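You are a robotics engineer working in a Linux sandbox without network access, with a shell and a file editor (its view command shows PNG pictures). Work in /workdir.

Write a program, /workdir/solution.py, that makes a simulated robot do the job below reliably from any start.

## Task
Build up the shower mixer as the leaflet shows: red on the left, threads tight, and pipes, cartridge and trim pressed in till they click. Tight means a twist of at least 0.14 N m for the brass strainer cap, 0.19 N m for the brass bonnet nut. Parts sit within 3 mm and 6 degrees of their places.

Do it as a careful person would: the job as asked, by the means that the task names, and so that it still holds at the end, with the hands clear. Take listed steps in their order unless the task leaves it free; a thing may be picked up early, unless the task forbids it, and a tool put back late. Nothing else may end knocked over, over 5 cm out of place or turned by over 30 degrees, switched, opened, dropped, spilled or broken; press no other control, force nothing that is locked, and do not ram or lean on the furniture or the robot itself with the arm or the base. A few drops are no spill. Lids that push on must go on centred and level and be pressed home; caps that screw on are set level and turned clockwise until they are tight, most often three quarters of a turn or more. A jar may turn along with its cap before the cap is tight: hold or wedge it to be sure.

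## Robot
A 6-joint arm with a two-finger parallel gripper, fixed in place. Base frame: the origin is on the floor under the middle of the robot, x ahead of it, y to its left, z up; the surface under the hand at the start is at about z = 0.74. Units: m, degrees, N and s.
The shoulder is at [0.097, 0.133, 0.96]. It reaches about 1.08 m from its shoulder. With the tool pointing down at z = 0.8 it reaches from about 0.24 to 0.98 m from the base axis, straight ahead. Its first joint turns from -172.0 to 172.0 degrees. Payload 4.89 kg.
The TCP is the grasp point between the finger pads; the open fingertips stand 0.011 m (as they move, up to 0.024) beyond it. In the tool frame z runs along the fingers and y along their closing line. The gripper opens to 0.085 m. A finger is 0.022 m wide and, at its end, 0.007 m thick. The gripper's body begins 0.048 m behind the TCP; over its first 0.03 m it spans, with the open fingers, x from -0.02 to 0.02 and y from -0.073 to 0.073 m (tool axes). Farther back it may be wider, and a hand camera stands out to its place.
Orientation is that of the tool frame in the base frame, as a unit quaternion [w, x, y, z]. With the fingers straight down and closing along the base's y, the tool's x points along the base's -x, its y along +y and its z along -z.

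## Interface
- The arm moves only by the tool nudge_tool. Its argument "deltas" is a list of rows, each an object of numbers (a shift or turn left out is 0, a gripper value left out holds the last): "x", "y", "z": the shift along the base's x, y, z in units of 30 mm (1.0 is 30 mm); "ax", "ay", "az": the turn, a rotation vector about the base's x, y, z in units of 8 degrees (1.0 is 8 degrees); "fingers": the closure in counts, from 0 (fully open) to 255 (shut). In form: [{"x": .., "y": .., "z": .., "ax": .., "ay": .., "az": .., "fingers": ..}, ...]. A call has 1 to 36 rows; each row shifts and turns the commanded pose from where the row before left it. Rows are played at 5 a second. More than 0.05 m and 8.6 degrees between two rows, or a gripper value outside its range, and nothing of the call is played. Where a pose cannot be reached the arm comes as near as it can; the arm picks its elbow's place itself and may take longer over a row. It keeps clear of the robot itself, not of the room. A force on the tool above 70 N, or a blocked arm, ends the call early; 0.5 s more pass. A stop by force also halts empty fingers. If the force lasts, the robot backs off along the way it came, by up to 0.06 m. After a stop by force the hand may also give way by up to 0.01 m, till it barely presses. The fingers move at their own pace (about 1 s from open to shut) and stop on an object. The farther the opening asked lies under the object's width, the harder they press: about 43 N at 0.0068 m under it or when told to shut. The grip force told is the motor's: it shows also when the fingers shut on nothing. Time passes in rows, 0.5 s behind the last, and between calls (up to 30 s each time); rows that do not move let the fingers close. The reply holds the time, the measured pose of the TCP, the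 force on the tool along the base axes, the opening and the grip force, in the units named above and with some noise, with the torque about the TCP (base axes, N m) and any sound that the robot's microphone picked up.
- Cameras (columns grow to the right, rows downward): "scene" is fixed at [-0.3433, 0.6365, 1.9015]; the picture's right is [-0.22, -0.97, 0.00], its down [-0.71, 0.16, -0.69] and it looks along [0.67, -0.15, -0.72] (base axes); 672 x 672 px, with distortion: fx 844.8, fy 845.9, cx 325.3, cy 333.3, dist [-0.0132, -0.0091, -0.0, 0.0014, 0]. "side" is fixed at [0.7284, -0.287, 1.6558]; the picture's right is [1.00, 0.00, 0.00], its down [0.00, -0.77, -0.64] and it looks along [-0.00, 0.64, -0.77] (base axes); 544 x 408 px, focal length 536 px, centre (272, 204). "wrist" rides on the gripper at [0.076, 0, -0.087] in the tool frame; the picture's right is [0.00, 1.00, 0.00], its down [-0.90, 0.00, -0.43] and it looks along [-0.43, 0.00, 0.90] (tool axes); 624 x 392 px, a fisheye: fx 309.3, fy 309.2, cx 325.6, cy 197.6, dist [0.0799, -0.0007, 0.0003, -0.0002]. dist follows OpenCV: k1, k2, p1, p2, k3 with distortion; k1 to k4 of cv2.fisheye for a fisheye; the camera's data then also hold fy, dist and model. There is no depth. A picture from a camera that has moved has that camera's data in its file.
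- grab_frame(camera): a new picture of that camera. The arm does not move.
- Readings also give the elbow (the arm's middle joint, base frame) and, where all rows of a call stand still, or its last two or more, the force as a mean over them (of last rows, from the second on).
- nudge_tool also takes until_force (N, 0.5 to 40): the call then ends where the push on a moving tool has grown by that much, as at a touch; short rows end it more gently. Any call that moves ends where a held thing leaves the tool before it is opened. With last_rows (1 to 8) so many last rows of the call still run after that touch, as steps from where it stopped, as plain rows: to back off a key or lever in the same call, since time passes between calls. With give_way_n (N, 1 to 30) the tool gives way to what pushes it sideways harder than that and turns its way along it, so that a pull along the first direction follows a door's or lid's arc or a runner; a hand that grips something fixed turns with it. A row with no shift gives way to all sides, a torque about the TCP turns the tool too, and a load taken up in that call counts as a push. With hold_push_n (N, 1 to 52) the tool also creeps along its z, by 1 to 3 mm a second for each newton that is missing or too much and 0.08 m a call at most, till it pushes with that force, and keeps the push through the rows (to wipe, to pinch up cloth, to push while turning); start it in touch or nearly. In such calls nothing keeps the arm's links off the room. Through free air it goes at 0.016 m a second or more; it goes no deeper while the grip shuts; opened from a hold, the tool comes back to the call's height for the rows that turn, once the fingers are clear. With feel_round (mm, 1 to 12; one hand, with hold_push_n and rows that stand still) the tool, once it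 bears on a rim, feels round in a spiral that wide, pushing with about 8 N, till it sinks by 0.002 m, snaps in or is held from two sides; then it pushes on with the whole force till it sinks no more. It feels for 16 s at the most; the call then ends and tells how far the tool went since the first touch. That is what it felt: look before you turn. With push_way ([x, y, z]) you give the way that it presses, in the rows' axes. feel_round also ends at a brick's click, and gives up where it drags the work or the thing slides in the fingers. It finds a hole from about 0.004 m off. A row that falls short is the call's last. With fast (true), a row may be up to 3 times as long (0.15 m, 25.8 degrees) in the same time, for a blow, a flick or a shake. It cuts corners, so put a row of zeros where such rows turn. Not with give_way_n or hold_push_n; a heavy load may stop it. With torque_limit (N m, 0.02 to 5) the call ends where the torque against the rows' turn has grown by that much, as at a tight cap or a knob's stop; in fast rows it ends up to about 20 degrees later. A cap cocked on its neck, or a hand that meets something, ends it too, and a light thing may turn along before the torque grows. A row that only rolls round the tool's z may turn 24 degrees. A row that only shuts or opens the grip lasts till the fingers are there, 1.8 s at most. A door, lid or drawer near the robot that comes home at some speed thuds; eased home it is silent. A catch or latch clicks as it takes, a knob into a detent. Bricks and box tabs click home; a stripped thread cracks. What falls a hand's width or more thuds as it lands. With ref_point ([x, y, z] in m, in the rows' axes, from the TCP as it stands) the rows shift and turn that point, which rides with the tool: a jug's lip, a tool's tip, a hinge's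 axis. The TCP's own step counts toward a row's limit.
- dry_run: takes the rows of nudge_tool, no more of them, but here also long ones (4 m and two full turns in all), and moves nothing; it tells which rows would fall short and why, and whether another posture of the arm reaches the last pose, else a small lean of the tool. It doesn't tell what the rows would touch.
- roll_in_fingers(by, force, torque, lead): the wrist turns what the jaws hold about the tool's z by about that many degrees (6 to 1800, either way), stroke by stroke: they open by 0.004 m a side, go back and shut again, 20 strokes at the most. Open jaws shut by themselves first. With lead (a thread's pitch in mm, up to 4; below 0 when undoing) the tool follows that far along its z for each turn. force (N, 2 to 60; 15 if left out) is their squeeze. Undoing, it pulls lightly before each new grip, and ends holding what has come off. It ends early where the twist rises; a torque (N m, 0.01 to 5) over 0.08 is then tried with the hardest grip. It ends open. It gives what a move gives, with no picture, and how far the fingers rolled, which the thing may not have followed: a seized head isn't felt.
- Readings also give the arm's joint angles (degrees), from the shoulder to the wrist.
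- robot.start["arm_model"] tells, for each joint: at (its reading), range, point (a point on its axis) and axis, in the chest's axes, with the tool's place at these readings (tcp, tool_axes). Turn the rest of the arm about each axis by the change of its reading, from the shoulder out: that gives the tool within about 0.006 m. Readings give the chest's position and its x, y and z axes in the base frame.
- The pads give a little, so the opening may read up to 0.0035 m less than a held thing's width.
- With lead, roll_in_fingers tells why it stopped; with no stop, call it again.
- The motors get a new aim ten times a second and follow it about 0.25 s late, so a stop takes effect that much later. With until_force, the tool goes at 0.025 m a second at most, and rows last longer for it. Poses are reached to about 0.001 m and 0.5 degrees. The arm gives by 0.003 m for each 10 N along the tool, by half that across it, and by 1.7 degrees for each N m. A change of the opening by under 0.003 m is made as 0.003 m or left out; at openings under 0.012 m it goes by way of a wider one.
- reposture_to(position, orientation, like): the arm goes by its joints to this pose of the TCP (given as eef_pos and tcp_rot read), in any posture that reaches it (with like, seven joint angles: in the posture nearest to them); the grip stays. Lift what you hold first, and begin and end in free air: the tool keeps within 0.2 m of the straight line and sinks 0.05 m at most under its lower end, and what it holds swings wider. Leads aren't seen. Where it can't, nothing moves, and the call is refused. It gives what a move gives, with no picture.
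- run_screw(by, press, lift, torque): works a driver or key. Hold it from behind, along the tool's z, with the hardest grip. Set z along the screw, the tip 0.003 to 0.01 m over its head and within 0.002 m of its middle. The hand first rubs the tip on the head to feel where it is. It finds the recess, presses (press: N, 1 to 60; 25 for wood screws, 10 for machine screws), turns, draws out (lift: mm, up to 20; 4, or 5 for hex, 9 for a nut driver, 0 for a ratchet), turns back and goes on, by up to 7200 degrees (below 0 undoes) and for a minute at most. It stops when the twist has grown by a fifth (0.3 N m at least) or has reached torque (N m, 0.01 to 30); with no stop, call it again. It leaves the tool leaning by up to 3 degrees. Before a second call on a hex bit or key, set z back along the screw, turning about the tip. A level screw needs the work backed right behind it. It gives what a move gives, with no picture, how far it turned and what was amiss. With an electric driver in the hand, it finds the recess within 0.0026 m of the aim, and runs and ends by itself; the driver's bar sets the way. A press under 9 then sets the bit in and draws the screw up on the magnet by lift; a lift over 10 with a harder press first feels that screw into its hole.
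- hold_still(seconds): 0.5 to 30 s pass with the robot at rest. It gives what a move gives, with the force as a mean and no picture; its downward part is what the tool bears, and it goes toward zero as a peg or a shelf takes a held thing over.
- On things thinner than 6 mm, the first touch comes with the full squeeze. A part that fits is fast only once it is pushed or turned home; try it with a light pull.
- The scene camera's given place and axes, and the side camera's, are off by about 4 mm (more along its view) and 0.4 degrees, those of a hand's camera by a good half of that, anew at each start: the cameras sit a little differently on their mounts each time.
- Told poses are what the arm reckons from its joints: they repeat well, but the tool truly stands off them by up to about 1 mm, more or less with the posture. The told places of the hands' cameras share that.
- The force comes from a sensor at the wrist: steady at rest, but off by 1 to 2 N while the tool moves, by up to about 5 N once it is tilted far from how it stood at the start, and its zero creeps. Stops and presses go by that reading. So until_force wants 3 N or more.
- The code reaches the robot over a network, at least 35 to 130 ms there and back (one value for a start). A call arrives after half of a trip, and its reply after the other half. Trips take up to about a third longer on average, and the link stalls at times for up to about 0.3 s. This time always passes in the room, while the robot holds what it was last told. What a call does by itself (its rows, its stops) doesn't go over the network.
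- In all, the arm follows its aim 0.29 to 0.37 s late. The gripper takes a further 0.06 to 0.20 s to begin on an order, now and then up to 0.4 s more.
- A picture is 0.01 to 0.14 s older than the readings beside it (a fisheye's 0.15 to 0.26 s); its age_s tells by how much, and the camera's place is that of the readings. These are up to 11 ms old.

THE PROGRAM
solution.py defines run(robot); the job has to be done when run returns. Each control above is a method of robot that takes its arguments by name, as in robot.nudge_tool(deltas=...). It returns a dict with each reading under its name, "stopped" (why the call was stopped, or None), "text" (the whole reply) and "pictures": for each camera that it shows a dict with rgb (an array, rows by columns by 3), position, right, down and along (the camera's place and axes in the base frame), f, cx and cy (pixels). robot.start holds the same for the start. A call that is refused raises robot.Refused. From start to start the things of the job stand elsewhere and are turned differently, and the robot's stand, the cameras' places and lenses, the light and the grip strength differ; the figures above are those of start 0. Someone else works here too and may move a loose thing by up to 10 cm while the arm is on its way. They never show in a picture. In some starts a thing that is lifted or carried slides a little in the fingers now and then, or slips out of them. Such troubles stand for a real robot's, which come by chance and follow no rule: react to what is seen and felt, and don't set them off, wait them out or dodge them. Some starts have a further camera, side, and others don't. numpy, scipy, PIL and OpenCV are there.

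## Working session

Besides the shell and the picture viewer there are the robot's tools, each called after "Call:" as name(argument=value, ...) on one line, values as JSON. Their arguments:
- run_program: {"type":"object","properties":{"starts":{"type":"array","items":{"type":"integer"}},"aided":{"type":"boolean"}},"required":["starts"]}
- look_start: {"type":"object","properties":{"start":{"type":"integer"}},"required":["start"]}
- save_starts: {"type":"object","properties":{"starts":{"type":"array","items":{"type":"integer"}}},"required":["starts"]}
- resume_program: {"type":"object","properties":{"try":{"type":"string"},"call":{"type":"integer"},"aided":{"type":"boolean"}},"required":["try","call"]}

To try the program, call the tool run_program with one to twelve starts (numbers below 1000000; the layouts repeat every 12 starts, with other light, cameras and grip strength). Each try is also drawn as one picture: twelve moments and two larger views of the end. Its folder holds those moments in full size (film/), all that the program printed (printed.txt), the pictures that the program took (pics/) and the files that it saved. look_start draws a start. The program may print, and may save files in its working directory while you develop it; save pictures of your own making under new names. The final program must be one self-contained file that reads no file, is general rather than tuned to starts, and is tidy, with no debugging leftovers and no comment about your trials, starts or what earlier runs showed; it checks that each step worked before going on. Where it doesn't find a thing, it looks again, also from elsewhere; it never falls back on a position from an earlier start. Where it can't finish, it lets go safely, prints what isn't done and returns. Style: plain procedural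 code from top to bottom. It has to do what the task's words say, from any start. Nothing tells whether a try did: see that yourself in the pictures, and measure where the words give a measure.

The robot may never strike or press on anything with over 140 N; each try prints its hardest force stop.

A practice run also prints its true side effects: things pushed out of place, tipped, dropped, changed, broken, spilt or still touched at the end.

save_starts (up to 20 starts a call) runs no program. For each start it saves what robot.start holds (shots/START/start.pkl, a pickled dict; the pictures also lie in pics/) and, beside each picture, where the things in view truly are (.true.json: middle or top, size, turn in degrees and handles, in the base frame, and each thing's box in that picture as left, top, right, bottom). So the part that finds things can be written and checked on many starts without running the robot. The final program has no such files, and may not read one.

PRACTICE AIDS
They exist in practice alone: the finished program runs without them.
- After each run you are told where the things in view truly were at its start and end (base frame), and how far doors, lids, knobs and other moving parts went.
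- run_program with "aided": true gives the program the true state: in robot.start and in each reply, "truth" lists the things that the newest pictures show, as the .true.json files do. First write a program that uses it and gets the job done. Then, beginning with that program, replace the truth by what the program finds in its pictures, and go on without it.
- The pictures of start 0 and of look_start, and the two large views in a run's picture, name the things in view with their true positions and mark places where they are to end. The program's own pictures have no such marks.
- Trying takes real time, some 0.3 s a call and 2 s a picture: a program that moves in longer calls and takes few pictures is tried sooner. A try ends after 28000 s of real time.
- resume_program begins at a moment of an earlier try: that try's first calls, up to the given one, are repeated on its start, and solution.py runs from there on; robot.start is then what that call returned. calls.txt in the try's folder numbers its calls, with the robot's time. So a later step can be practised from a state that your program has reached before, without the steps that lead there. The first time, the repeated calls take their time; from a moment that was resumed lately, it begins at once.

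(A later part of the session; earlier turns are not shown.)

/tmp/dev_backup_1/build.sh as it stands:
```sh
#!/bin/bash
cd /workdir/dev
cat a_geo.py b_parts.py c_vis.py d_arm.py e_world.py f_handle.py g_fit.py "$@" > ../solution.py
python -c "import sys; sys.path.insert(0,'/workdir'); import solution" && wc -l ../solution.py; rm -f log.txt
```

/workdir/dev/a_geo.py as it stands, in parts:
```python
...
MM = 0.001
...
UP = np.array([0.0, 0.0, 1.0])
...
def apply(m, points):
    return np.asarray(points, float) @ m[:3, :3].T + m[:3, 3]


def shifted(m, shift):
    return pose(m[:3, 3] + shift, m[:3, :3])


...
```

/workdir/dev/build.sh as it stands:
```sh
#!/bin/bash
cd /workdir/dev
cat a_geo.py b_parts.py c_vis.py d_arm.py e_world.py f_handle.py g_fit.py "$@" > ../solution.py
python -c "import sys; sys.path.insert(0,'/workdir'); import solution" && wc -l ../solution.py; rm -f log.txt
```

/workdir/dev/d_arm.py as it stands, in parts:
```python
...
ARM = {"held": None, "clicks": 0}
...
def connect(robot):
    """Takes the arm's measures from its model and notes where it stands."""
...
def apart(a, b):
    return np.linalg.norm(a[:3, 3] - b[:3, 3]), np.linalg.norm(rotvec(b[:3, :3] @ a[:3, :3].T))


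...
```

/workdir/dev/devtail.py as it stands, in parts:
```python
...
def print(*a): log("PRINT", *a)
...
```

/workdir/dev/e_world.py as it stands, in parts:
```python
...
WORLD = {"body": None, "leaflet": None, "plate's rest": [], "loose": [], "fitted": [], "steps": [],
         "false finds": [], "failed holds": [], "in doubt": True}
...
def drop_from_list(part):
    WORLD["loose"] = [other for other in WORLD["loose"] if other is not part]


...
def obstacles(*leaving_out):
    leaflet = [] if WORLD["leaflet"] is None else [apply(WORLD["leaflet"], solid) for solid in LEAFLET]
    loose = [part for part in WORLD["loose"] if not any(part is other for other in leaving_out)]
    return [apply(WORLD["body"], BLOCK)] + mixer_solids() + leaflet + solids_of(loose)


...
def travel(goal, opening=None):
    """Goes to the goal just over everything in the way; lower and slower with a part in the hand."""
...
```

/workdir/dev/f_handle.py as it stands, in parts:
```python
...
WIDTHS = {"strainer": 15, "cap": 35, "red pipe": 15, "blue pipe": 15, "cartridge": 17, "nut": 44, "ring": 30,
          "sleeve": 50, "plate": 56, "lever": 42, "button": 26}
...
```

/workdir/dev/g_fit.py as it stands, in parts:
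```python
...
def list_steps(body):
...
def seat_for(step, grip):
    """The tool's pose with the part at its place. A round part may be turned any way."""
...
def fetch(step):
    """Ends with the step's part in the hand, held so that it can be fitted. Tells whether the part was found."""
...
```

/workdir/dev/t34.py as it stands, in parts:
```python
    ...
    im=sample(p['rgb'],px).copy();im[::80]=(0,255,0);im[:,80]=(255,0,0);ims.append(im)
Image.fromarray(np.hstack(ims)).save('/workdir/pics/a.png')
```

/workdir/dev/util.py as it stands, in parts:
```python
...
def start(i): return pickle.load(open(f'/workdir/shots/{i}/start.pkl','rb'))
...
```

```bash
cd /workdir/dev; cat c_vis.py; cat devtail.py xdrop.py; cat lg.sh lp.sh
```

```text
# Seeing. A picture is a camera's reply, with its tints and a mask of the pixels that are clear to use.

LENS_AXES = frame(np.array([0.0, 1.0, 0.0]), [-0.4305, 0, 0.9026])
NOMINAL_MOUNT = pose([0.076, 0, -0.087], LENS_AXES)
LEAST_CONTRAST = 0.035


def ramp(v, zero, one):
    return np.clip((v - zero) / (one - zero), 0, 1)


def prepared(pic):
    """Rates each pixel's colour against that of the table's wood, which takes out the light and the colour cast."""
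    pic = dict(pic, clear=np.pad(np.ones(np.subtract(pic["rgb"].shape[:2], 6), np.float32), 3))
    pic["smooth"] = cv2.GaussianBlur(pic["rgb"].astype(np.float32), (0, 0), 0.6)
    logs = np.log(pic["smooth"] + 10)
    a, b, light = logs[..., 0] - logs[..., 1], logs[..., 2] - logs[..., 1], logs.mean(-1)
    wood = (a > 0.1) & (a < 0.5) & (b < -0.2) & (b > -0.6) & (light > 4.2)
    a, b, light = (v - np.median(v[wood]) for v in (a, b, light))
    blue = ramp(b, 0.55, 0.8)
    grey = ramp(b, 0.1, 0.22) * ramp(a, 0.03, -0.06) * (1 - blue)
    brass, dark = ramp(b, -0.2, -0.4), ramp(light, -0.5, -1.3)
    pic["tints"] = {
        "brass": brass,
        "red": ramp(a, 0.25, 0.5) * ramp(b, -0.15, 0.05),
        "blue": blue,
        "grey": grey,
        "white": grey * ramp(light, -0.15, 0.1),
        "dark": dark,
        "chrome": np.maximum(grey, ramp(light, -0.7, -1.1) * (1 - brass) * (1 - blue)),
    }
    return pic


def mounted(pic, mount):
    """The picture with its camera placed by the tool's pose and the camera's mount."""
    m = pic["tool"] @ mount
    return dict(pic, position=m[:3, 3], right=m[:3, 0], down=m[:3, 1], along=m[:3, 2])


def sample(image, pixels):
    px = np.asarray(pixels, np.float32)
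    return cv2.remap(image, px[..., 0], px[..., 1], cv2.INTER_LINEAR)


def outline(pic, solid):
    """Points along the outline of a convex solid as the camera sees it, with their outward normals in the picture."""
    sight = solid - pic["position"]
    local = sight @ frame(pic["right"], sight.mean(0))
    corners = solid[cv2.convexHull((local[:, :2] / local[:, 2:]).astype(np.float32), returnPoints=False)[:, 0]]
    corners = np.vstack([corners, corners[:1]])
    way = np.r_[0, np.cumsum(np.linalg.norm(np.diff(project(pic, corners), axis=0), axis=1))]
    at = np.linspace(0, way[-1], int(np.clip(way[-1] / 3, 8, 200)) + 1)[:-1] + 0.7
    points, ahead = (np.column_stack([np.interp(s, way, c, period=way[-1]) for c in corners.T]) for s in (at, at + 0.3))
    px = project(pic, points)
    normals = unit(project(pic, ahead) - px + 1e-9)[:, ::-1] * (1, -1)
    return points, normals * np.sign(np.sum(normals * (px - px.mean(0))))


def find_edges(pic, px, normals, tint, reach):
    """Seeks along each normal for the sharpest edge that has the tint on its inner side, or for any clear edge."""
    steps = np.arange(-reach - 2.5, reach + 2.6, 0.5)
    line = px[:, None] + normals[:, None] * steps[:, None]
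    sideways = normals[:, None, ::-1] * (1, -1)
    colour = sum(sample(pic["smooth"], line + k * sideways) for k in (-1, 0, 1)) / 3
    slope = np.linalg.norm(colour[:, 2:] - colour[:, :-2], axis=-1)[:, 3:-3]
    before, here, after = slope[:, :-2], slope[:, 1:-1], slope[:, 2:]
    if tint:
        inside = sample(pic["tints"][tint], line)
        fall = (inside[:, :-8] - inside[:, 8:])[:, 1:-1]
    else:
        fall = 1.0 * (here > LEAST_CONTRAST * (np.linalg.norm(colour, axis=-1)[:, 5:-5] + 40))
    merit = np.sqrt(here) * fall * ((here >= before) & (here >= after) & (here > 3) & (fall > 0.15))
    pick = np.arange(len(px)), merit.argmax(1)
    bend = np.minimum(before[pick] - 2 * here[pick] + after[pick], -1e-6)
    offset = steps[5:-5][pick[1]] + 0.25 * (before[pick] - after[pick]) / bend
    return px + normals * offset[:, None], merit[pick] > 0


def hidden(points, eye, hulls):
    """Which of the points lie behind one of the hulls, as seen from the eye."""
    between = points[:, None] + unit(eye - points)[:, None] * np.array([[2], [4], [7], [11], [17], [26]]) * MM
    inside = [np.max(between @ faces[:, :3].T + faces[:, 3], -1) < -0.0004 for faces in hulls]
    return np.any(inside, (0, 2)) if hulls else np.zeros(len(points), bool)


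def fit_outline(pics, looks, guess, slack, reaches=(5, 3, 2, 1.5), bulk=(), mount=None):
    """Shifts and turns a pose, within the slack (mm, degrees), until the outlines lie on edges in the pictures.

    Tells the pose, the share of the outline's points that lie on edges, and their number. Given the camera's mount,
    it corrects that too.
    """
    slack = np.r_[np.multiply(slack[:3], MM), slack[3:], [0] * 6 if mount is None else [0.003] * 3 + [0.5] * 3]
    free, hulls = slack > 0, [ConvexHull(solid).equations for solid in bulk]

    def unpack(x):
        change = np.zeros(12)
        change[free] = x * slack[free]
        if mount is None:
            return changed(guess, change[:6]), None, pics
        new_mount = changed(mount, change[6:])
        return changed(guess, change[:6]), new_mount, [mounted(pic, new_mount) for pic in pics]

    def misses(x):
        where, _, views = unpack(x)
        return np.concatenate([np.sum((project(view, apply(where, points)) - edges) * normals, 1)
                               for view, (points, edges, normals) in zip(views, matches)])

    x = np.zeros(free.sum())
    for reach in reaches:
        where, _, views = unpack(x)
        matches, in_sight, back = [], 0, np.linalg.inv(where)
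        for view in views:
            found = []
            for tint, solid in looks:
                points, normals = outline(view, apply(where, solid))
                px, points = project(view, points), apply(back, points)
                edges, ok = find_edges(view, px, normals, tint, reach)
                seen = sample(view["clear"], px[None])[0] > 0.99
                seen &= ~hidden(points, apply(back, view["position"]), hulls)
                in_sight += seen.sum()
                found.append((points[ok & seen], edges[ok & seen], normals[ok & seen]))
            matches.append([np.vstack(column) for column in zip(*found)])
        for _ in range(4):
            miss = misses(x)
            slopes = np.column_stack([(misses(x + 0.001 * e) - miss) / 0.001 for e in np.eye(len(x))])
            weight = 1 / (1 + (3 * miss / reach) ** 2)
            x = x - np.linalg.solve(slopes.T * weight @ slopes + np.eye(len(x)), slopes.T * weight @ miss + x)
    (where, new_mount, _), hits = unpack(x), np.sum(abs(misses(x)) < 0.8)
    return {"pose": where, "quality": hits / max(in_sight, 30), "hits": hits, "points": in_sight, "mount": new_mount}


def marks_seen(name, poses, pic):
    """How clearly the picture shows the part's marks where each of these poses would have them."""
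    def seen(image, points):
        return sample(image, project(pic, [apply(where, points) for where in poses]))

    if name == "plate":
        return np.mean([seen(pic["tints"][tint], dot) for tint, dot in DOTS], (0, 2))
    light = np.log(pic["smooth"][..., 0] + 30)
    if name == "lever":
        bevels = [seen(light, HANDLE + 0.0054 * out) - seen(light, HANDLE + 0.003 * out) for out in (ACROSS, -ACROSS)]
        return np.median(bevels, 2).min(0)
    rims = [seen(light, STRIPE @ turn(UP, 18 * side)) - seen(light, STRIPE @ turn(UP, 6 * side)) for side in (1, -1)]
    facing = [where[:3, 0] @ heading(bearing(pic["position"] - where[:3, 3])) > 0.5 for where in poses]
    return np.mean(rims, 2).min(0) * facing


def skew_of(name, where, pics):
    """By how many degrees the pictures show the cartridge, the plate or the lever to be turned from this pose."""
    yaws = np.arange(-180, 180, 0.5)
    scores = sum(marks_seen(name, [where @ twist(yaw) for yaw in yaws], pic) for pic in pics)
    best = yaws[scores.argmax()]
    weights = np.maximum(scores - 0.7 * scores.max(), 0) * (abs(wrap(yaws - best)) < 15)
    return best + np.average(wrap(yaws - best), weights=weights) if scores.max() > 0.14 else 0


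def without(pic, solids):
    """The picture with the pixels that these solids cover left out."""
    clear = pic["clear"].copy()
    for solid in solids:
        if np.all(unit(solid - pic["position"]) @ pic["along"] > 0.1):
            cv2.fillPoly(clear, [project(pic, outline(pic, solid)[0]).round().astype(np.int32)], 0)
    return dict(pic, clear=cv2.erode(clear, np.ones((3, 3), np.uint8)))


def new_plan(pics, origin, half_x, half_y, cell=0.002):
    """A map of the surface round the origin, on which the pictures are laid level by level."""
    xs, ys = (np.arange(-round(half / cell), round(half / cell) + 1) * cell for half in (half_x, half_y))
    places = apply(origin, np.dstack(np.meshgrid(xs, ys, [0.0], indexing="ij")))
    return {"pics": pics, "origin": origin, "cell": cell, "places": places, "levels": {}}


def plan_view(plan, tint, height):
    """A tint on a level, seen from above: the mean over the pictures. What lies on that level comes out sharp."""
    level = round(height / 0.004) * 0.004
    if level not in plan["levels"]:
        points, total, weights = plan["places"] + level * UP, 0, 1e-3
        for pic in plan["pics"]:
            px, sight = project(pic, points), points - pic["position"]
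            weight = (sample(pic["clear"], px) * (sight[..., 2] ** 2 / np.sum(sight ** 2, -1)) ** 2).astype(np.float32)
            total, weights = total + weight * np.array([sample(t, px) for t in pic["tints"].values()]), weights + weight
        plan["levels"][level] = dict(zip(plan["pics"][0]["tints"], total / weights))
    return plan["levels"][level][tint]


def stencil(solid, hole, cell):
    """Weights that take the mean inside a solid's footprint, less the mean over a band round it."""
    fine, middle = cell / 3, int((abs(solid[:, :2]).max() + 0.008) / cell) * 3 + 4
    inside = np.zeros((2 * middle + 1,) * 2, np.uint8)
    cv2.fillConvexPoly(inside, cv2.convexHull((solid[:, 1::-1] / fine + middle).round().astype(np.int32)), 1)
    if hole:
        cv2.circle(inside, (middle, middle), round(hole / fine), 0, -1)
    gap = cv2.distanceTransform(1 - inside, cv2.DIST_L2, 5) * fine
    band = (gap > 0.002) & (gap < 0.006)
    weights = (inside / inside.sum() - band / band.sum()).astype(np.float32)
    return 9 * cv2.resize(weights, None, fx=1 / 3, fy=1 / 3, interpolation=cv2.INTER_AREA)


def match(plan, name, options, count=1, within=math.inf):
    """The best places on the map for a thing in any of these stances, as pairs of a score (0 to 1) and a pose."""
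    best, which = np.full(plan["places"].shape[:2], -1.0), 0
    for k, stance in enumerate(options):
        scores = []
        for tint, solid in looks_of(name, stance):
            solid = apply(stance, solid)
            flat_top = abs(stance[2, 2]) > 0.9 and np.ptp(solid[:, 2]) < 0.032
            view = plan_view(plan, tint, solid[:, 2].max() if flat_top else solid[:, 2].mean())
            hole = HOLES.get(name, 0) * MM * (stance[2, 2] > 0.9 and not scores)
            scores.append(cv2.filter2D(view, -1, stencil(solid, hole, plan["cell"])))
        score = (np.mean(scores, 0) + np.min(scores, 0)) / 2
        best, which = np.maximum(best, score), np.where(score > best, k, which)
    found = []
    best[np.linalg.norm(plan["places"] - plan["origin"][:3, 3], axis=-1) > within] = -1
    for _ in range(count):
        at = np.unravel_index(best.argmax(), best.shape)
        found.append((best[at], pose(plan["places"][at], plan["origin"][:3, :3]) @ options[which[at]]))
        best[np.linalg.norm(plan["places"] - plan["places"][at], axis=-1) < 0.014] = -1
    return found


# ---------------------------------------------------------------- development only
import pickle as _pk, time as _tm, traceback as _tb, base64 as _b64
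np.set_printoptions(precision=4, suppress=True, linewidth=220)
DEV = dict(n=0, truth=None, pics=0, t0=_tm.time())
_print = print
_logf = open("log.txt", "w")
_STD = ("time", "eef_pos", "tcp_rot", "ft_force", "moment", "opening", "grasp_force", "joint angles", "elbow", "chest position", "chest axes", "joints allow a turn about the tool's z of", "mean force")
def log(*a):
    _print(f"[{DEV['n']}]", *a, file=_logf, flush=True)
def mm(v): return np.round(1000 * np.asarray(v, float), 1).tolist()
class _Proxy:
    def __init__(self, robot):
        self._r = robot; self.Refused = robot.Refused; self.start = robot.start; DEV["truth"] = robot.start.get("truth")
    def __getattr__(self, name):
        f = getattr(self._r, name)
        def call(**kw):
            if name == "nudge_tool" and DEV.get("tamper"): kw = DEV["tamper"](kw)
            r = f(**kw); DEV["n"] += 1
            if r.get("truth"):
                DEV["truth"] = r["truth"]
                if name == "grab_frame":
                    for o in r["truth"]: DEV.setdefault("all", {})[(o["name"], tuple(np.round(o["centre"], 2)))] = dict(o, n=DEV["n"])
            if "eef_pos" in r:
                o = {k: (len(v) if k == "deltas" else v) for k, v in kw.items()}
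                ex = [l for l in r["text"].split("\n") if l.split(":")[0] not in _STD + ("stops so far",)]
                p = np.array(r["eef_pos"]); B = DEV.get("body")
                if B is not None: p = apply(np.linalg.inv(B), p)
                F = np.array(r.get("mean force", r["ft_force"]))
                if B is not None: F = B[:3, :3].T @ F
                DEV["peak"] = max(DEV.get("peak", 0), round(float(np.linalg.norm(F)))); DEV["twist"] = max(DEV.get("twist", 0), r["moment"][2])
                log("   .", name[:6], " ".join(f"{k}={v}" for k, v in o.items()).replace("deltas=", "n"), "t", r["time"], mm(p), "F", F.round(1).tolist(), "Mz", r["moment"][2], "op", mm(r["opening"]), r["grasp_force"], "q7", r["joint angles"][6], *ex)
            return r
        return call
_take_picture = take_picture
def take_picture():
    pic = _take_picture()
    keep = {k: v for k, v in pic.items() if k not in ("tints", "smooth", "clear", "rgb")}
    keep.update(truth=DEV["truth"], mount=ARM["mount"], opening=ARM["reply"]["opening"], held=ARM["held"], body=WORLD["body"], png=cv2.imencode(".png", pic["rgb"])[1].tobytes())
    _pk.dump(keep, open(f"w{DEV['n']:04d}.pkl", "wb")); log("   pic", DEV["n"])
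    return pic
_H = {"strainer": 40, "cap": 26, "nut": 18, "ring": 12, "sleeve": 60, "plate": 20, "lever": 30, "button": 16, "red pipe": 90, "blue pipe": 90, "cartridge": 106}
def _mid(name, T): return apply(T, np.array([{"lever": 32, "cartridge": 2 * (T[2, 2] > .9)}.get(name, 0), 0, _H[name] / 2]) * MM)
def _true(name, T):
    c = _mid(name, T)
    os_ = [o for o in DEV["truth"] or [] if o["name"].endswith(name.split()[-1]) and (" " not in name or o["name"].startswith(name.split()[0]))]
    if not os_: return "-"
    o = min(os_, key=lambda o: np.linalg.norm(o["centre"] - c))
    yaw = f" dyaw {wrap(o['yaw'] + {'lever': -90, 'cartridge': 90}.get(name, 0) - bearing(T[:3, 0])):.1f}" if name in ("lever", "cartridge", "plate") and T[2, 2] > .9 else ""
    return f"true-own {mm((o['centre'] - c) @ ARM['tool'][:3, :3])} tilt {o['tilt']}{yaw}"
def _b(p): return np.round(mm(apply(np.linalg.inv(WORLD["body"]), p))).astype(int).tolist()
def _lost(names): return [(o["name"], _b(np.array(o["centre"])), o["tilt"]) for (nm, _), o in DEV.get("all", {}).items() if any(nm.endswith(n.split()[-1]) for n in names) and DEV["n"] - o["n"] < 26]
def _wrap(fname, before=None, after=None):
    f = globals()[fname]
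    def g(*a, **k):
        pre = before(*a, **k) if before else None
        r = f(*a, **k)
        if after: after(pre, r, *a, **k)
        return r
    globals()[fname] = g
_fo = fit_outline
def fit_outline(*a, **k):
    r = _fo(*a, **k); DEV["fit"] = r; return r
def _tilt(m): return round(math.degrees(math.acos(min(1, abs(m[2, 2])))))
def _measured(pre, r, guess):
    DEV["body"] = WORLD["body"]; log("body", WORLD["body"][:3, 3], bearing(WORLD["body"][:3, 0]), round(DEV["fit"]["quality"], 2), mm((ARM["mount"] - NOMINAL_MOUNT)[:3, 3]))
_wrap("measure_body", None, _measured)
_wrap("identify", None, lambda pre, r, *a: log("SURVEY missing", r, "found", [(p["name"], _b(middle_of(p)), round(tilt_of(p["pose"]))) for p in WORLD["loose"] if not p["sure"]], _lost(r)))
_wrap("refine", lambda part, *a: part["pose"], lambda pre, q, part, pics, *a: len(pics) == 1 and log("refine", part["name"], f"q {q:.2f} moved {apart(pre, part['pose'])[0] * 1000:.1f}mm {apart(pre, part['pose'])[1]:.1f}deg", _true(part["name"], part["pose"])))
_wrap("pick_up", lambda part, hold: log("PICK", part["name"], _b(middle_of(part)), "tilt", _tilt(part["pose"] @ hold), "roll", round(roll_of(part["pose"] @ hold))))
_wrap("put_down", lambda where, sure: log("PUT", _b(where[:3, 3]), "tilt", round(tilt_of(where))))
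_wrap("best_rest", None, lambda pre, r, name, pics, spot: log("EXAM", name, _b(apply(r["pose"], centre_of(name))), f"tilt {tilt_of(r['pose']):.0f} q {r['quality']:.2f}", _true(name, r["pose"])))
def _checked(pre, r):
    p = ARM["held"]; seen = np.linalg.inv(ARM["tool"]) @ DEV["fit"]["pose"]
    log("grip", p["name"], f"q {DEV['fit']['quality']:.2f} seen", mm((seen - pre)[:3, 3]), rotvec(seen[:3, :3] @ pre[:3, :3].T).round(1).tolist(), "taken", mm((p["grip"] - pre)[:3, 3]), _true(p["name"], ARM["tool"] @ p["grip"]))
_wrap("check_grip", lambda: ARM["held"]["grip"], _checked)
_wrap("skew_on_mixer", None, lambda pre, r, step: step["name"] in ("plate", "lever") and log("skew", step["name"], round(float(r), 1), _true(step["name"], step["pose"])))
_wrap("shove", lambda part: log("RAKE", part["name"], _b(middle_of(part)), round(tilt_of(part["pose"]))))
_wrap("slide_in", None, lambda pre, r, step, goal, tare: log("slid", mm(short_of(step, goal))))
_wrap("press", lambda *a: DEV["n"], lambda pre, r, step, goal, tare, limit: limit != 22 and log("pressed", step["name"], "fast", is_fast(step), "short", mm(short_of(step, goal)), "peak", DEV.pop("peak", 0)))
_wrap("find_notch", lambda *a: (DEV["n"], roll_of(ARM["tool"])), lambda pre, r, step, goal, tare: DEV["n"] > pre[0] and log("notch", DEV["n"] - pre[0], round(roll_of(ARM["tool"]) - pre[1], 1), mm(short_of(step, goal))))
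_wrap("screw", None, lambda pre, r, step, rest: log("screwed", is_fast(step), "peak", DEV.pop("twist", 0)))
_wrap("feel_for", None, lambda pre, r, step: log("FELT", step["name"], r if r is None else mm(r), "fast", is_fast(step), "t", round(ARM["reply"]["time"])))
def print(*a): log("PRINT", *a)
_run = run
def run(robot):
    try: _run(_Proxy(robot))
    except Exception as e: log(_tb.format_exc()); _print("DEV CRASH", repr(e)[:150])
    log("done, real s", round(_tm.time() - DEV["t0"]), "sim", ARM["reply"]["time"])

# forced drops for practice: each part is let go once on its way to the mixer
_rng = np.random.default_rng()
_dropped = {k for k in range(13) if _rng.random() > 0.55}
def _tamper(kw):
    part, rows = ARM["held"], kw["deltas"]
    if not (part and DEV.get("carrying")) or len(WORLD["fitted"]) in _dropped or len(rows) < 5 or part["name"] in SPARE: return kw
    p = ARM["tool"][:3, 3] + 0.03 * np.cumsum([[r["x"], r["y"], r["z"]] for r in rows], 0)
    q = apply(np.linalg.inv(WORLD["body"]), p)
    over = (abs(q[:, 0]) < 0.15) & (abs(q[:, 1]) < 0.11)
    ks = [k for k in range(1, len(rows) - 1) if over[min(k + 1, len(rows) - 1)] == OVER]
    if not ks: return kw
    k = int(_rng.choice(ks)); _dropped.add(len(WORLD["fitted"]))
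    rows = [dict(r) for r in rows[:k + 3]]
    rows[k]["fingers"] = float(255 * (1 - (part["width"] + 0.008) / FULL_OPEN))
    rows = rows[:31] + [dict(x=0.0)] * 2 + [dict(fingers=255.0)] * 2
    log("FORCED DROP", part["name"], "at", np.round(q[k] * 1000).astype(int).tolist())
    return dict(kw, deltas=rows)
DEV["tamper"] = _tamper
_bring = bring
def bring(step):
    DEV["carrying"] = True
    try: return _bring(step)
    finally: DEV["carrying"] = False
OVER = bool(_rng.random() < 0.3)
SPARE = ()
#!/bin/bash
# lg.sh RUN_START [width] : summary lines only
grep -v -E "^\[[0-9]+\]    " /workdir/runs/$1/log.txt | cut -c1-${2:-200}
#!/bin/bash
# lp.sh RUN_START [width] : drops, setbacks and recovery only
grep -E "FORCED|RAKE|FLIP|LUG|notch|PRINT|SURVEY|EXAM|PUT|Trace|Error|File|done," /workdir/runs/$1/log.txt | cut -c1-${2:-170} | awk '{k=$0; sub(/^\[[0-9]+\] /,"",k); if (c[k]++<2) print}'
```

```bash
cd /workdir/dev; cat t17.py; cat t41.py; cat lib.py; nproc
```

```text
import sys,time
exec(open('/workdir/dev/lib.py').read())
class R: pass
def desc(part,hold):
    tool=part['pose']@hold
    c=[c for c,h,r in open_holds(part) if np.allclose(h,hold)][0]
    return f"{part['name']}(t{math.degrees(math.acos(min(1,-tool[2,2]))):.0f},c{c:.0f})"
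def pick_up(part,hold):
    out.append(desc(part,hold));ARM['held']=dict(part,grip=np.linalg.inv(hold));WORLD["loose"] = [o for o in WORLD["loose"] if o is not part]
def put_down(where,sure):
    p=ARM['held'];ARM['held']=None;tool=where@np.linalg.inv(p['grip'])
    out[-1]+=f"->{apply(np.linalg.inv(WORLD['body']),where[:3,3])[:2].round(2).tolist()}t{math.degrees(math.acos(min(1,-tool[2,2]))):.0f}".replace(' ','');WORLD['loose'].append(dict(name=p['name'],pose=where,sure=sure))
def examine(part): part['lug known']=part['name']=='cartridge' and is_standing(part);part['sure']=True
for n in map(int,sys.argv[1:]):
    ARM['held']=None;r=R();r.start=start(n%12);connect(r);t0=time.time();WORLD.update(pickle.load(open(f'/tmp/world{n}.pkl','rb')));WORLD['in doubt']=False;out=[]
    for step in WORLD['steps']:
        try: fetch(step)
        except Setback as e: out.append(f'FAIL {e}');break
        if 't0,c0' in out[-1] or 't0,c1)' in out[-1] or 't0,c2)' in out[-1]: out.pop()
        WORLD['fitted'].append(step)
    print(n,round(time.time()-t0),*out,flush=True)
from lib import *
class R: pass
r=R();r.start=start(10);connect(r)
d='028_start106';P=[wq(d,n) for n in wqs(d) if 1052<=n<=1060]
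WORLD['body']=P[0]['body'];ARM['mount']=P[0]['mount'];WORLD['steps']=list_steps(WORLD['body']);WORLD['fitted']=WORLD['steps'][:11]
WORLD['leaflet']=WORLD['body']@pose((0,.25,0))
f=best_rest('lever',P[-4:],apply(WORLD['body'],(.34,.02,0)))
part={'name':'lever','pose':f['pose'],'sure':True};WORLD['loose']=[part]
print(f['pose'].round(2),bearing(f['pose'][:3,2]),bearing(f['pose'][:3,3]-ARM['base']),gap(f['pose'][:3,3],ARM['base']))
maps=[relief(obstacles(part),m) for m in MARGINS]
for c,h,_ in holds(part):
    t=part['pose']@h;op=.053
    hand=apply(t,hand_points(op))
    print(round(c,1),'z',t[:3,2].round(2),'x',t[:3,0].round(2),'above30',is_from_above(stance_in_hand('lever',h,30)@h),'crowd',crowding(t,op,maps),'spare',round(min(spare_reach(t),spare_reach(t@STAND_OFF)),3),'roll',round(roll_of(t)),'low',round((hand[:,2].min()-TABLE)*1000,1),'arm',round(sunk(arm_points(t),maps[-1]),3),'struck',struck(hand,maps[0])>0)
print('onward',[(round(c,1),can_land('lever',h,30)) for c,h,_ in holds(part)])
for nm in ('strainer','cap','cartridge','nut','ring','sleeve','button'):
    p={'name':nm,'pose':resting(nm,turn(ACROSS,90))}
    print(nm,[(round(c,1),can_land(nm,h,0)) for c,h,_ in holds(p) if is_from_above(stance_in_hand(nm,h,0)@h)])
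ARM['aim']=part['pose']@holds(part)[1][1]
h,w=plan_landing(part,[h for _,h,_ in open_holds(part)]);print(tilt_of(w),apply(np.linalg.inv(WORLD['body']),w[:3,3]),bearing(w[:3,2]))
part['pose']=w;h,w=plan_landing(part,[h for _,h,_ in open_holds(part)]);print(tilt_of(w))
from util import *
for _f in ('b_parts.py','c_vis.py','d_arm.py','e_world.py','f_handle.py','g_fit.py'): exec(open('/workdir/dev/'+_f).read())
def old(run,n,mount=NOMINAL_MOUNT):
    p=pickle.load(open(glob.glob(f'/workdir/runs/{run:03d}_*/{n}.pkl')[0],'rb'))
    if 'tool' not in p: p['tool']=pose(p['p'],camera_axes(p).T@LENS_AXES.T)
    if 'clear' not in p:
        p['clear']=np.zeros(p['rgb'].shape[:2],np.float32);p['clear'][2:-2,2:-2]=1
        p['clear'][243:,:222]=0;p['clear'][243:,425:]=0
    return mounted(add_tints(p),mount)
def draw(p,solids,T,r=None,size=500,col=(0,255,0)):
    px=np.vstack([project(p,outline(p,apply(T,s))[0]) for t,s in solids])
    c=(px.min(0)+px.max(0))/2;r=r or (px.max(0)-px.min(0)).max()/2+10;s=size/2/r
    im=crop(p,c,r,s)
    for u in (px-c+r)*s: cv2.circle(im,tuple(int(round(v)) for v in u),1,col,-1)
    return im

def rundir(run): return glob.glob(f'/workdir/runs/{run:03d}_*')[0]
def wp(run,n):
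    p=pickle.load(open(f'{rundir(run)}/w{n:04d}.pkl','rb'))
    p['rgb']=cv2.imdecode(np.frombuffer(p.pop('png'),np.uint8),1)
    p=prepared(p);return without(p,[apply(p['tool'],s) for s in finger_solids(p['opening'])])
def wps(run): return sorted(int(f[-8:-4]) for f in glob.glob(rundir(run)+'/w*.pkl'))
def wq(d,n):
    p=pickle.load(open(f'/workdir/runs/{d}/w{n:04d}.pkl','rb'))
    p['rgb']=cv2.imdecode(np.frombuffer(p.pop('png'),np.uint8),1)
    p=prepared(p);return without(p,[apply(p['tool'],s) for s in finger_solids(p['opening'])])
def wqs(d): return sorted(int(f[-8:-4]) for f in glob.glob(f'/workdir/runs/{d}/w*.pkl'))
import re
def body_of(d):
    for l in open(f'/workdir/runs/{d}/log.txt'):
        if ' body ' in l:
            v=[float(x) for x in re.findall(r'-?\d+\.?\d*',l.split('body')[1])]
            return upright(v[:3],v[3])
HEIGHT = {"strainer": 40, "cap": 26, "nut": 18, "ring": 12, "sleeve": 60, "plate": 20, "lever": 30, "button": 16, "red pipe": 90, "blue pipe": 90, "cartridge": 106}
def true_poses(name,tr):
    out = []
    for o in tr:
        if o["name"].endswith(name.split()[-1]) and (" " not in name or o["name"].startswith(name.split()[0])):
            R = turn(UP, o["yaw"])
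            if name == "lever": R = turn(UP, o["yaw"] - 90)
            if name == "cartridge": R = turn(UP, o["yaw"] + 90)
            if o["tilt"] > 60: R = frame(heading(o["yaw"]), heading(o["yaw"] + 90))
            c = np.array([{"lever": 32, "cartridge": 2}.get(name, 0), 0, HEIGHT[name] / 2]) * MM
            T = pose(np.array(o["centre"]) - R @ c, R)
            if o["tilt"] < 3 and T[2, 3] < 0.742: T[2, 3] = TABLE
            out.append(T)
    return out
def all_truth(P):
    seen={}
    for p in P:
        for o in p['truth'] or []: seen[(o['name'],tuple(np.round(o['centre'],2)))]=o
    return list(seen.values())
2
```

```bash
cd /workdir/dev; ls /tmp/world*.pkl 2>/dev/null | wc -l; cat > t42.py <<'E'
import sys,time
exec(open('/workdir/dev/lib.py').read())
class R: pass
ims=[]
def follow(path,opening=None,**o):
    paths.append((ARM['held'] and ARM['held']['name'],[m[:3,3] for m in path]))
    for a,b in zip([ARM['aim']]+path,path):
        d,an=apart(a,b)
        assert d<0.05 and an<8.6,(d,an)
    ARM['aim']=ARM['tool']=path[-1];return True
def pick_up(part,hold):
    ARM['aim']=ARM['tool']=shifted(part['pose']@hold,0.008*UP);ARM['held']=dict(part,grip=np.linalg.inv(hold),width=WIDTHS[part['name']]*MM);ARM['reply']=dict(ARM['reply'],opening=WIDTHS[part['name']]*MM);drop_from_list(part)
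def put_down(where,sure):
    p=ARM['held'];tool=where@np.linalg.inv(p['grip']);travel(shifted(tool,.02*UP));ARM['held']=None
    WORLD['loose'].append(dict(name=p['name'],pose=where,sure=sure))
def examine(part): part['sure']=True
for n in map(int,sys.argv[1:]):
    ARM['held']=None;r=R();r.start=start(n%12);connect(r);t0=time.time();WORLD.update(pickle.load(open(f'/tmp/world{n}.pkl','rb')));WORLD['in doubt']=False;paths=[]
    WORLD['steps']=list_steps(WORLD['body']);WORLD['fitted']=[]
    im=np.full((500,700,3),255,np.uint8);inv=np.linalg.inv(WORLD['body'])
    px=lambda p:(np.array([350,250])+apply(inv,p)[...,:2]*(500,-500)).round().astype(np.int32)
    for s in obstacles(): cv2.fillConvexPoly(im,cv2.convexHull(px(s)),(180,180,180))
    for step in WORLD['steps']:
        fetch(step)
        travel(shifted(seat_for(step,ARM['held']['grip']),-step['way']*step['start']));ARM['held']=None
        WORLD['fitted'].append(step)
    rng=np.random.default_rng(0);L=0
    for nm,p in paths:
        c=[int(v) for v in rng.integers(0,220,3)];cv2.polylines(im,[px(np.array(p))],False,c,1,cv2.LINE_AA);cv2.putText(im,nm,tuple(px(p[0]).tolist()),0,.4,c)
        L+=np.linalg.norm(np.diff(p,axis=0),axis=1).sum()
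    cv2.circle(im,tuple(px(ARM['base']).tolist()),8,(0,0,0),-1)
    print(n,round(time.time()-t0),round(L,2),len(paths));ims.append(im)
cv2.imwrite('/workdir/pics/a.png',np.vstack([np.hstack(ims[k:k+2]) for k in range(0,len(ims),2)]))
E
timeout 550 python t42.py 12 13 19 22
```

```text
12
12 28 6.39 19
13 46 5.36 17
19 53 6.55 19
22 49 5.58 17
```

View /workdir/pics/a.png

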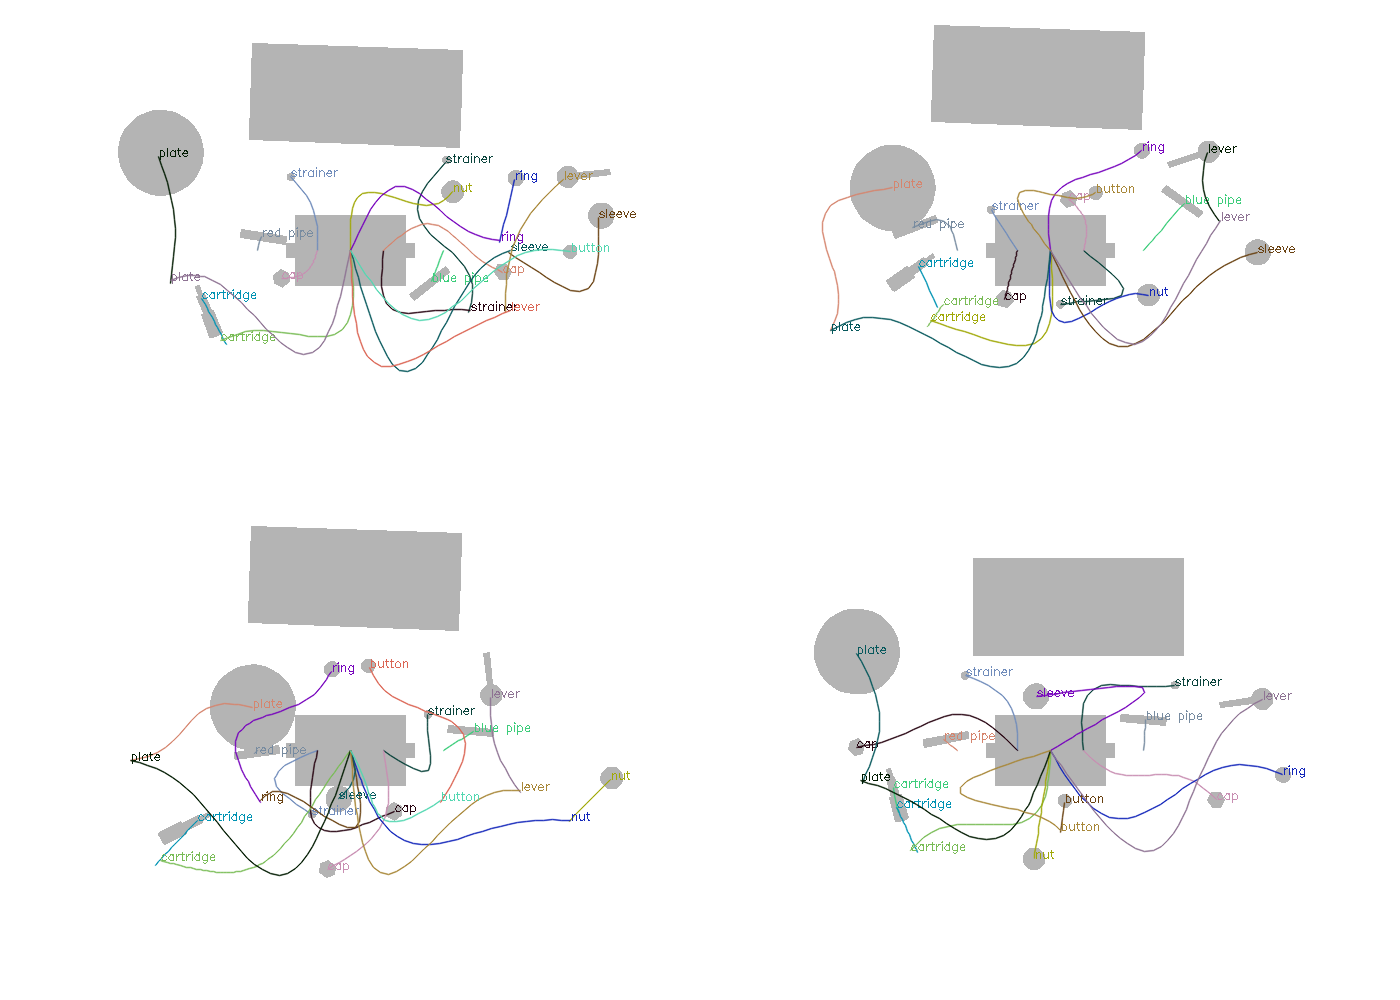

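```bash
cd /workdir/dev; ./build.sh devtail.py
```

```text
1649 ../solution.py
```

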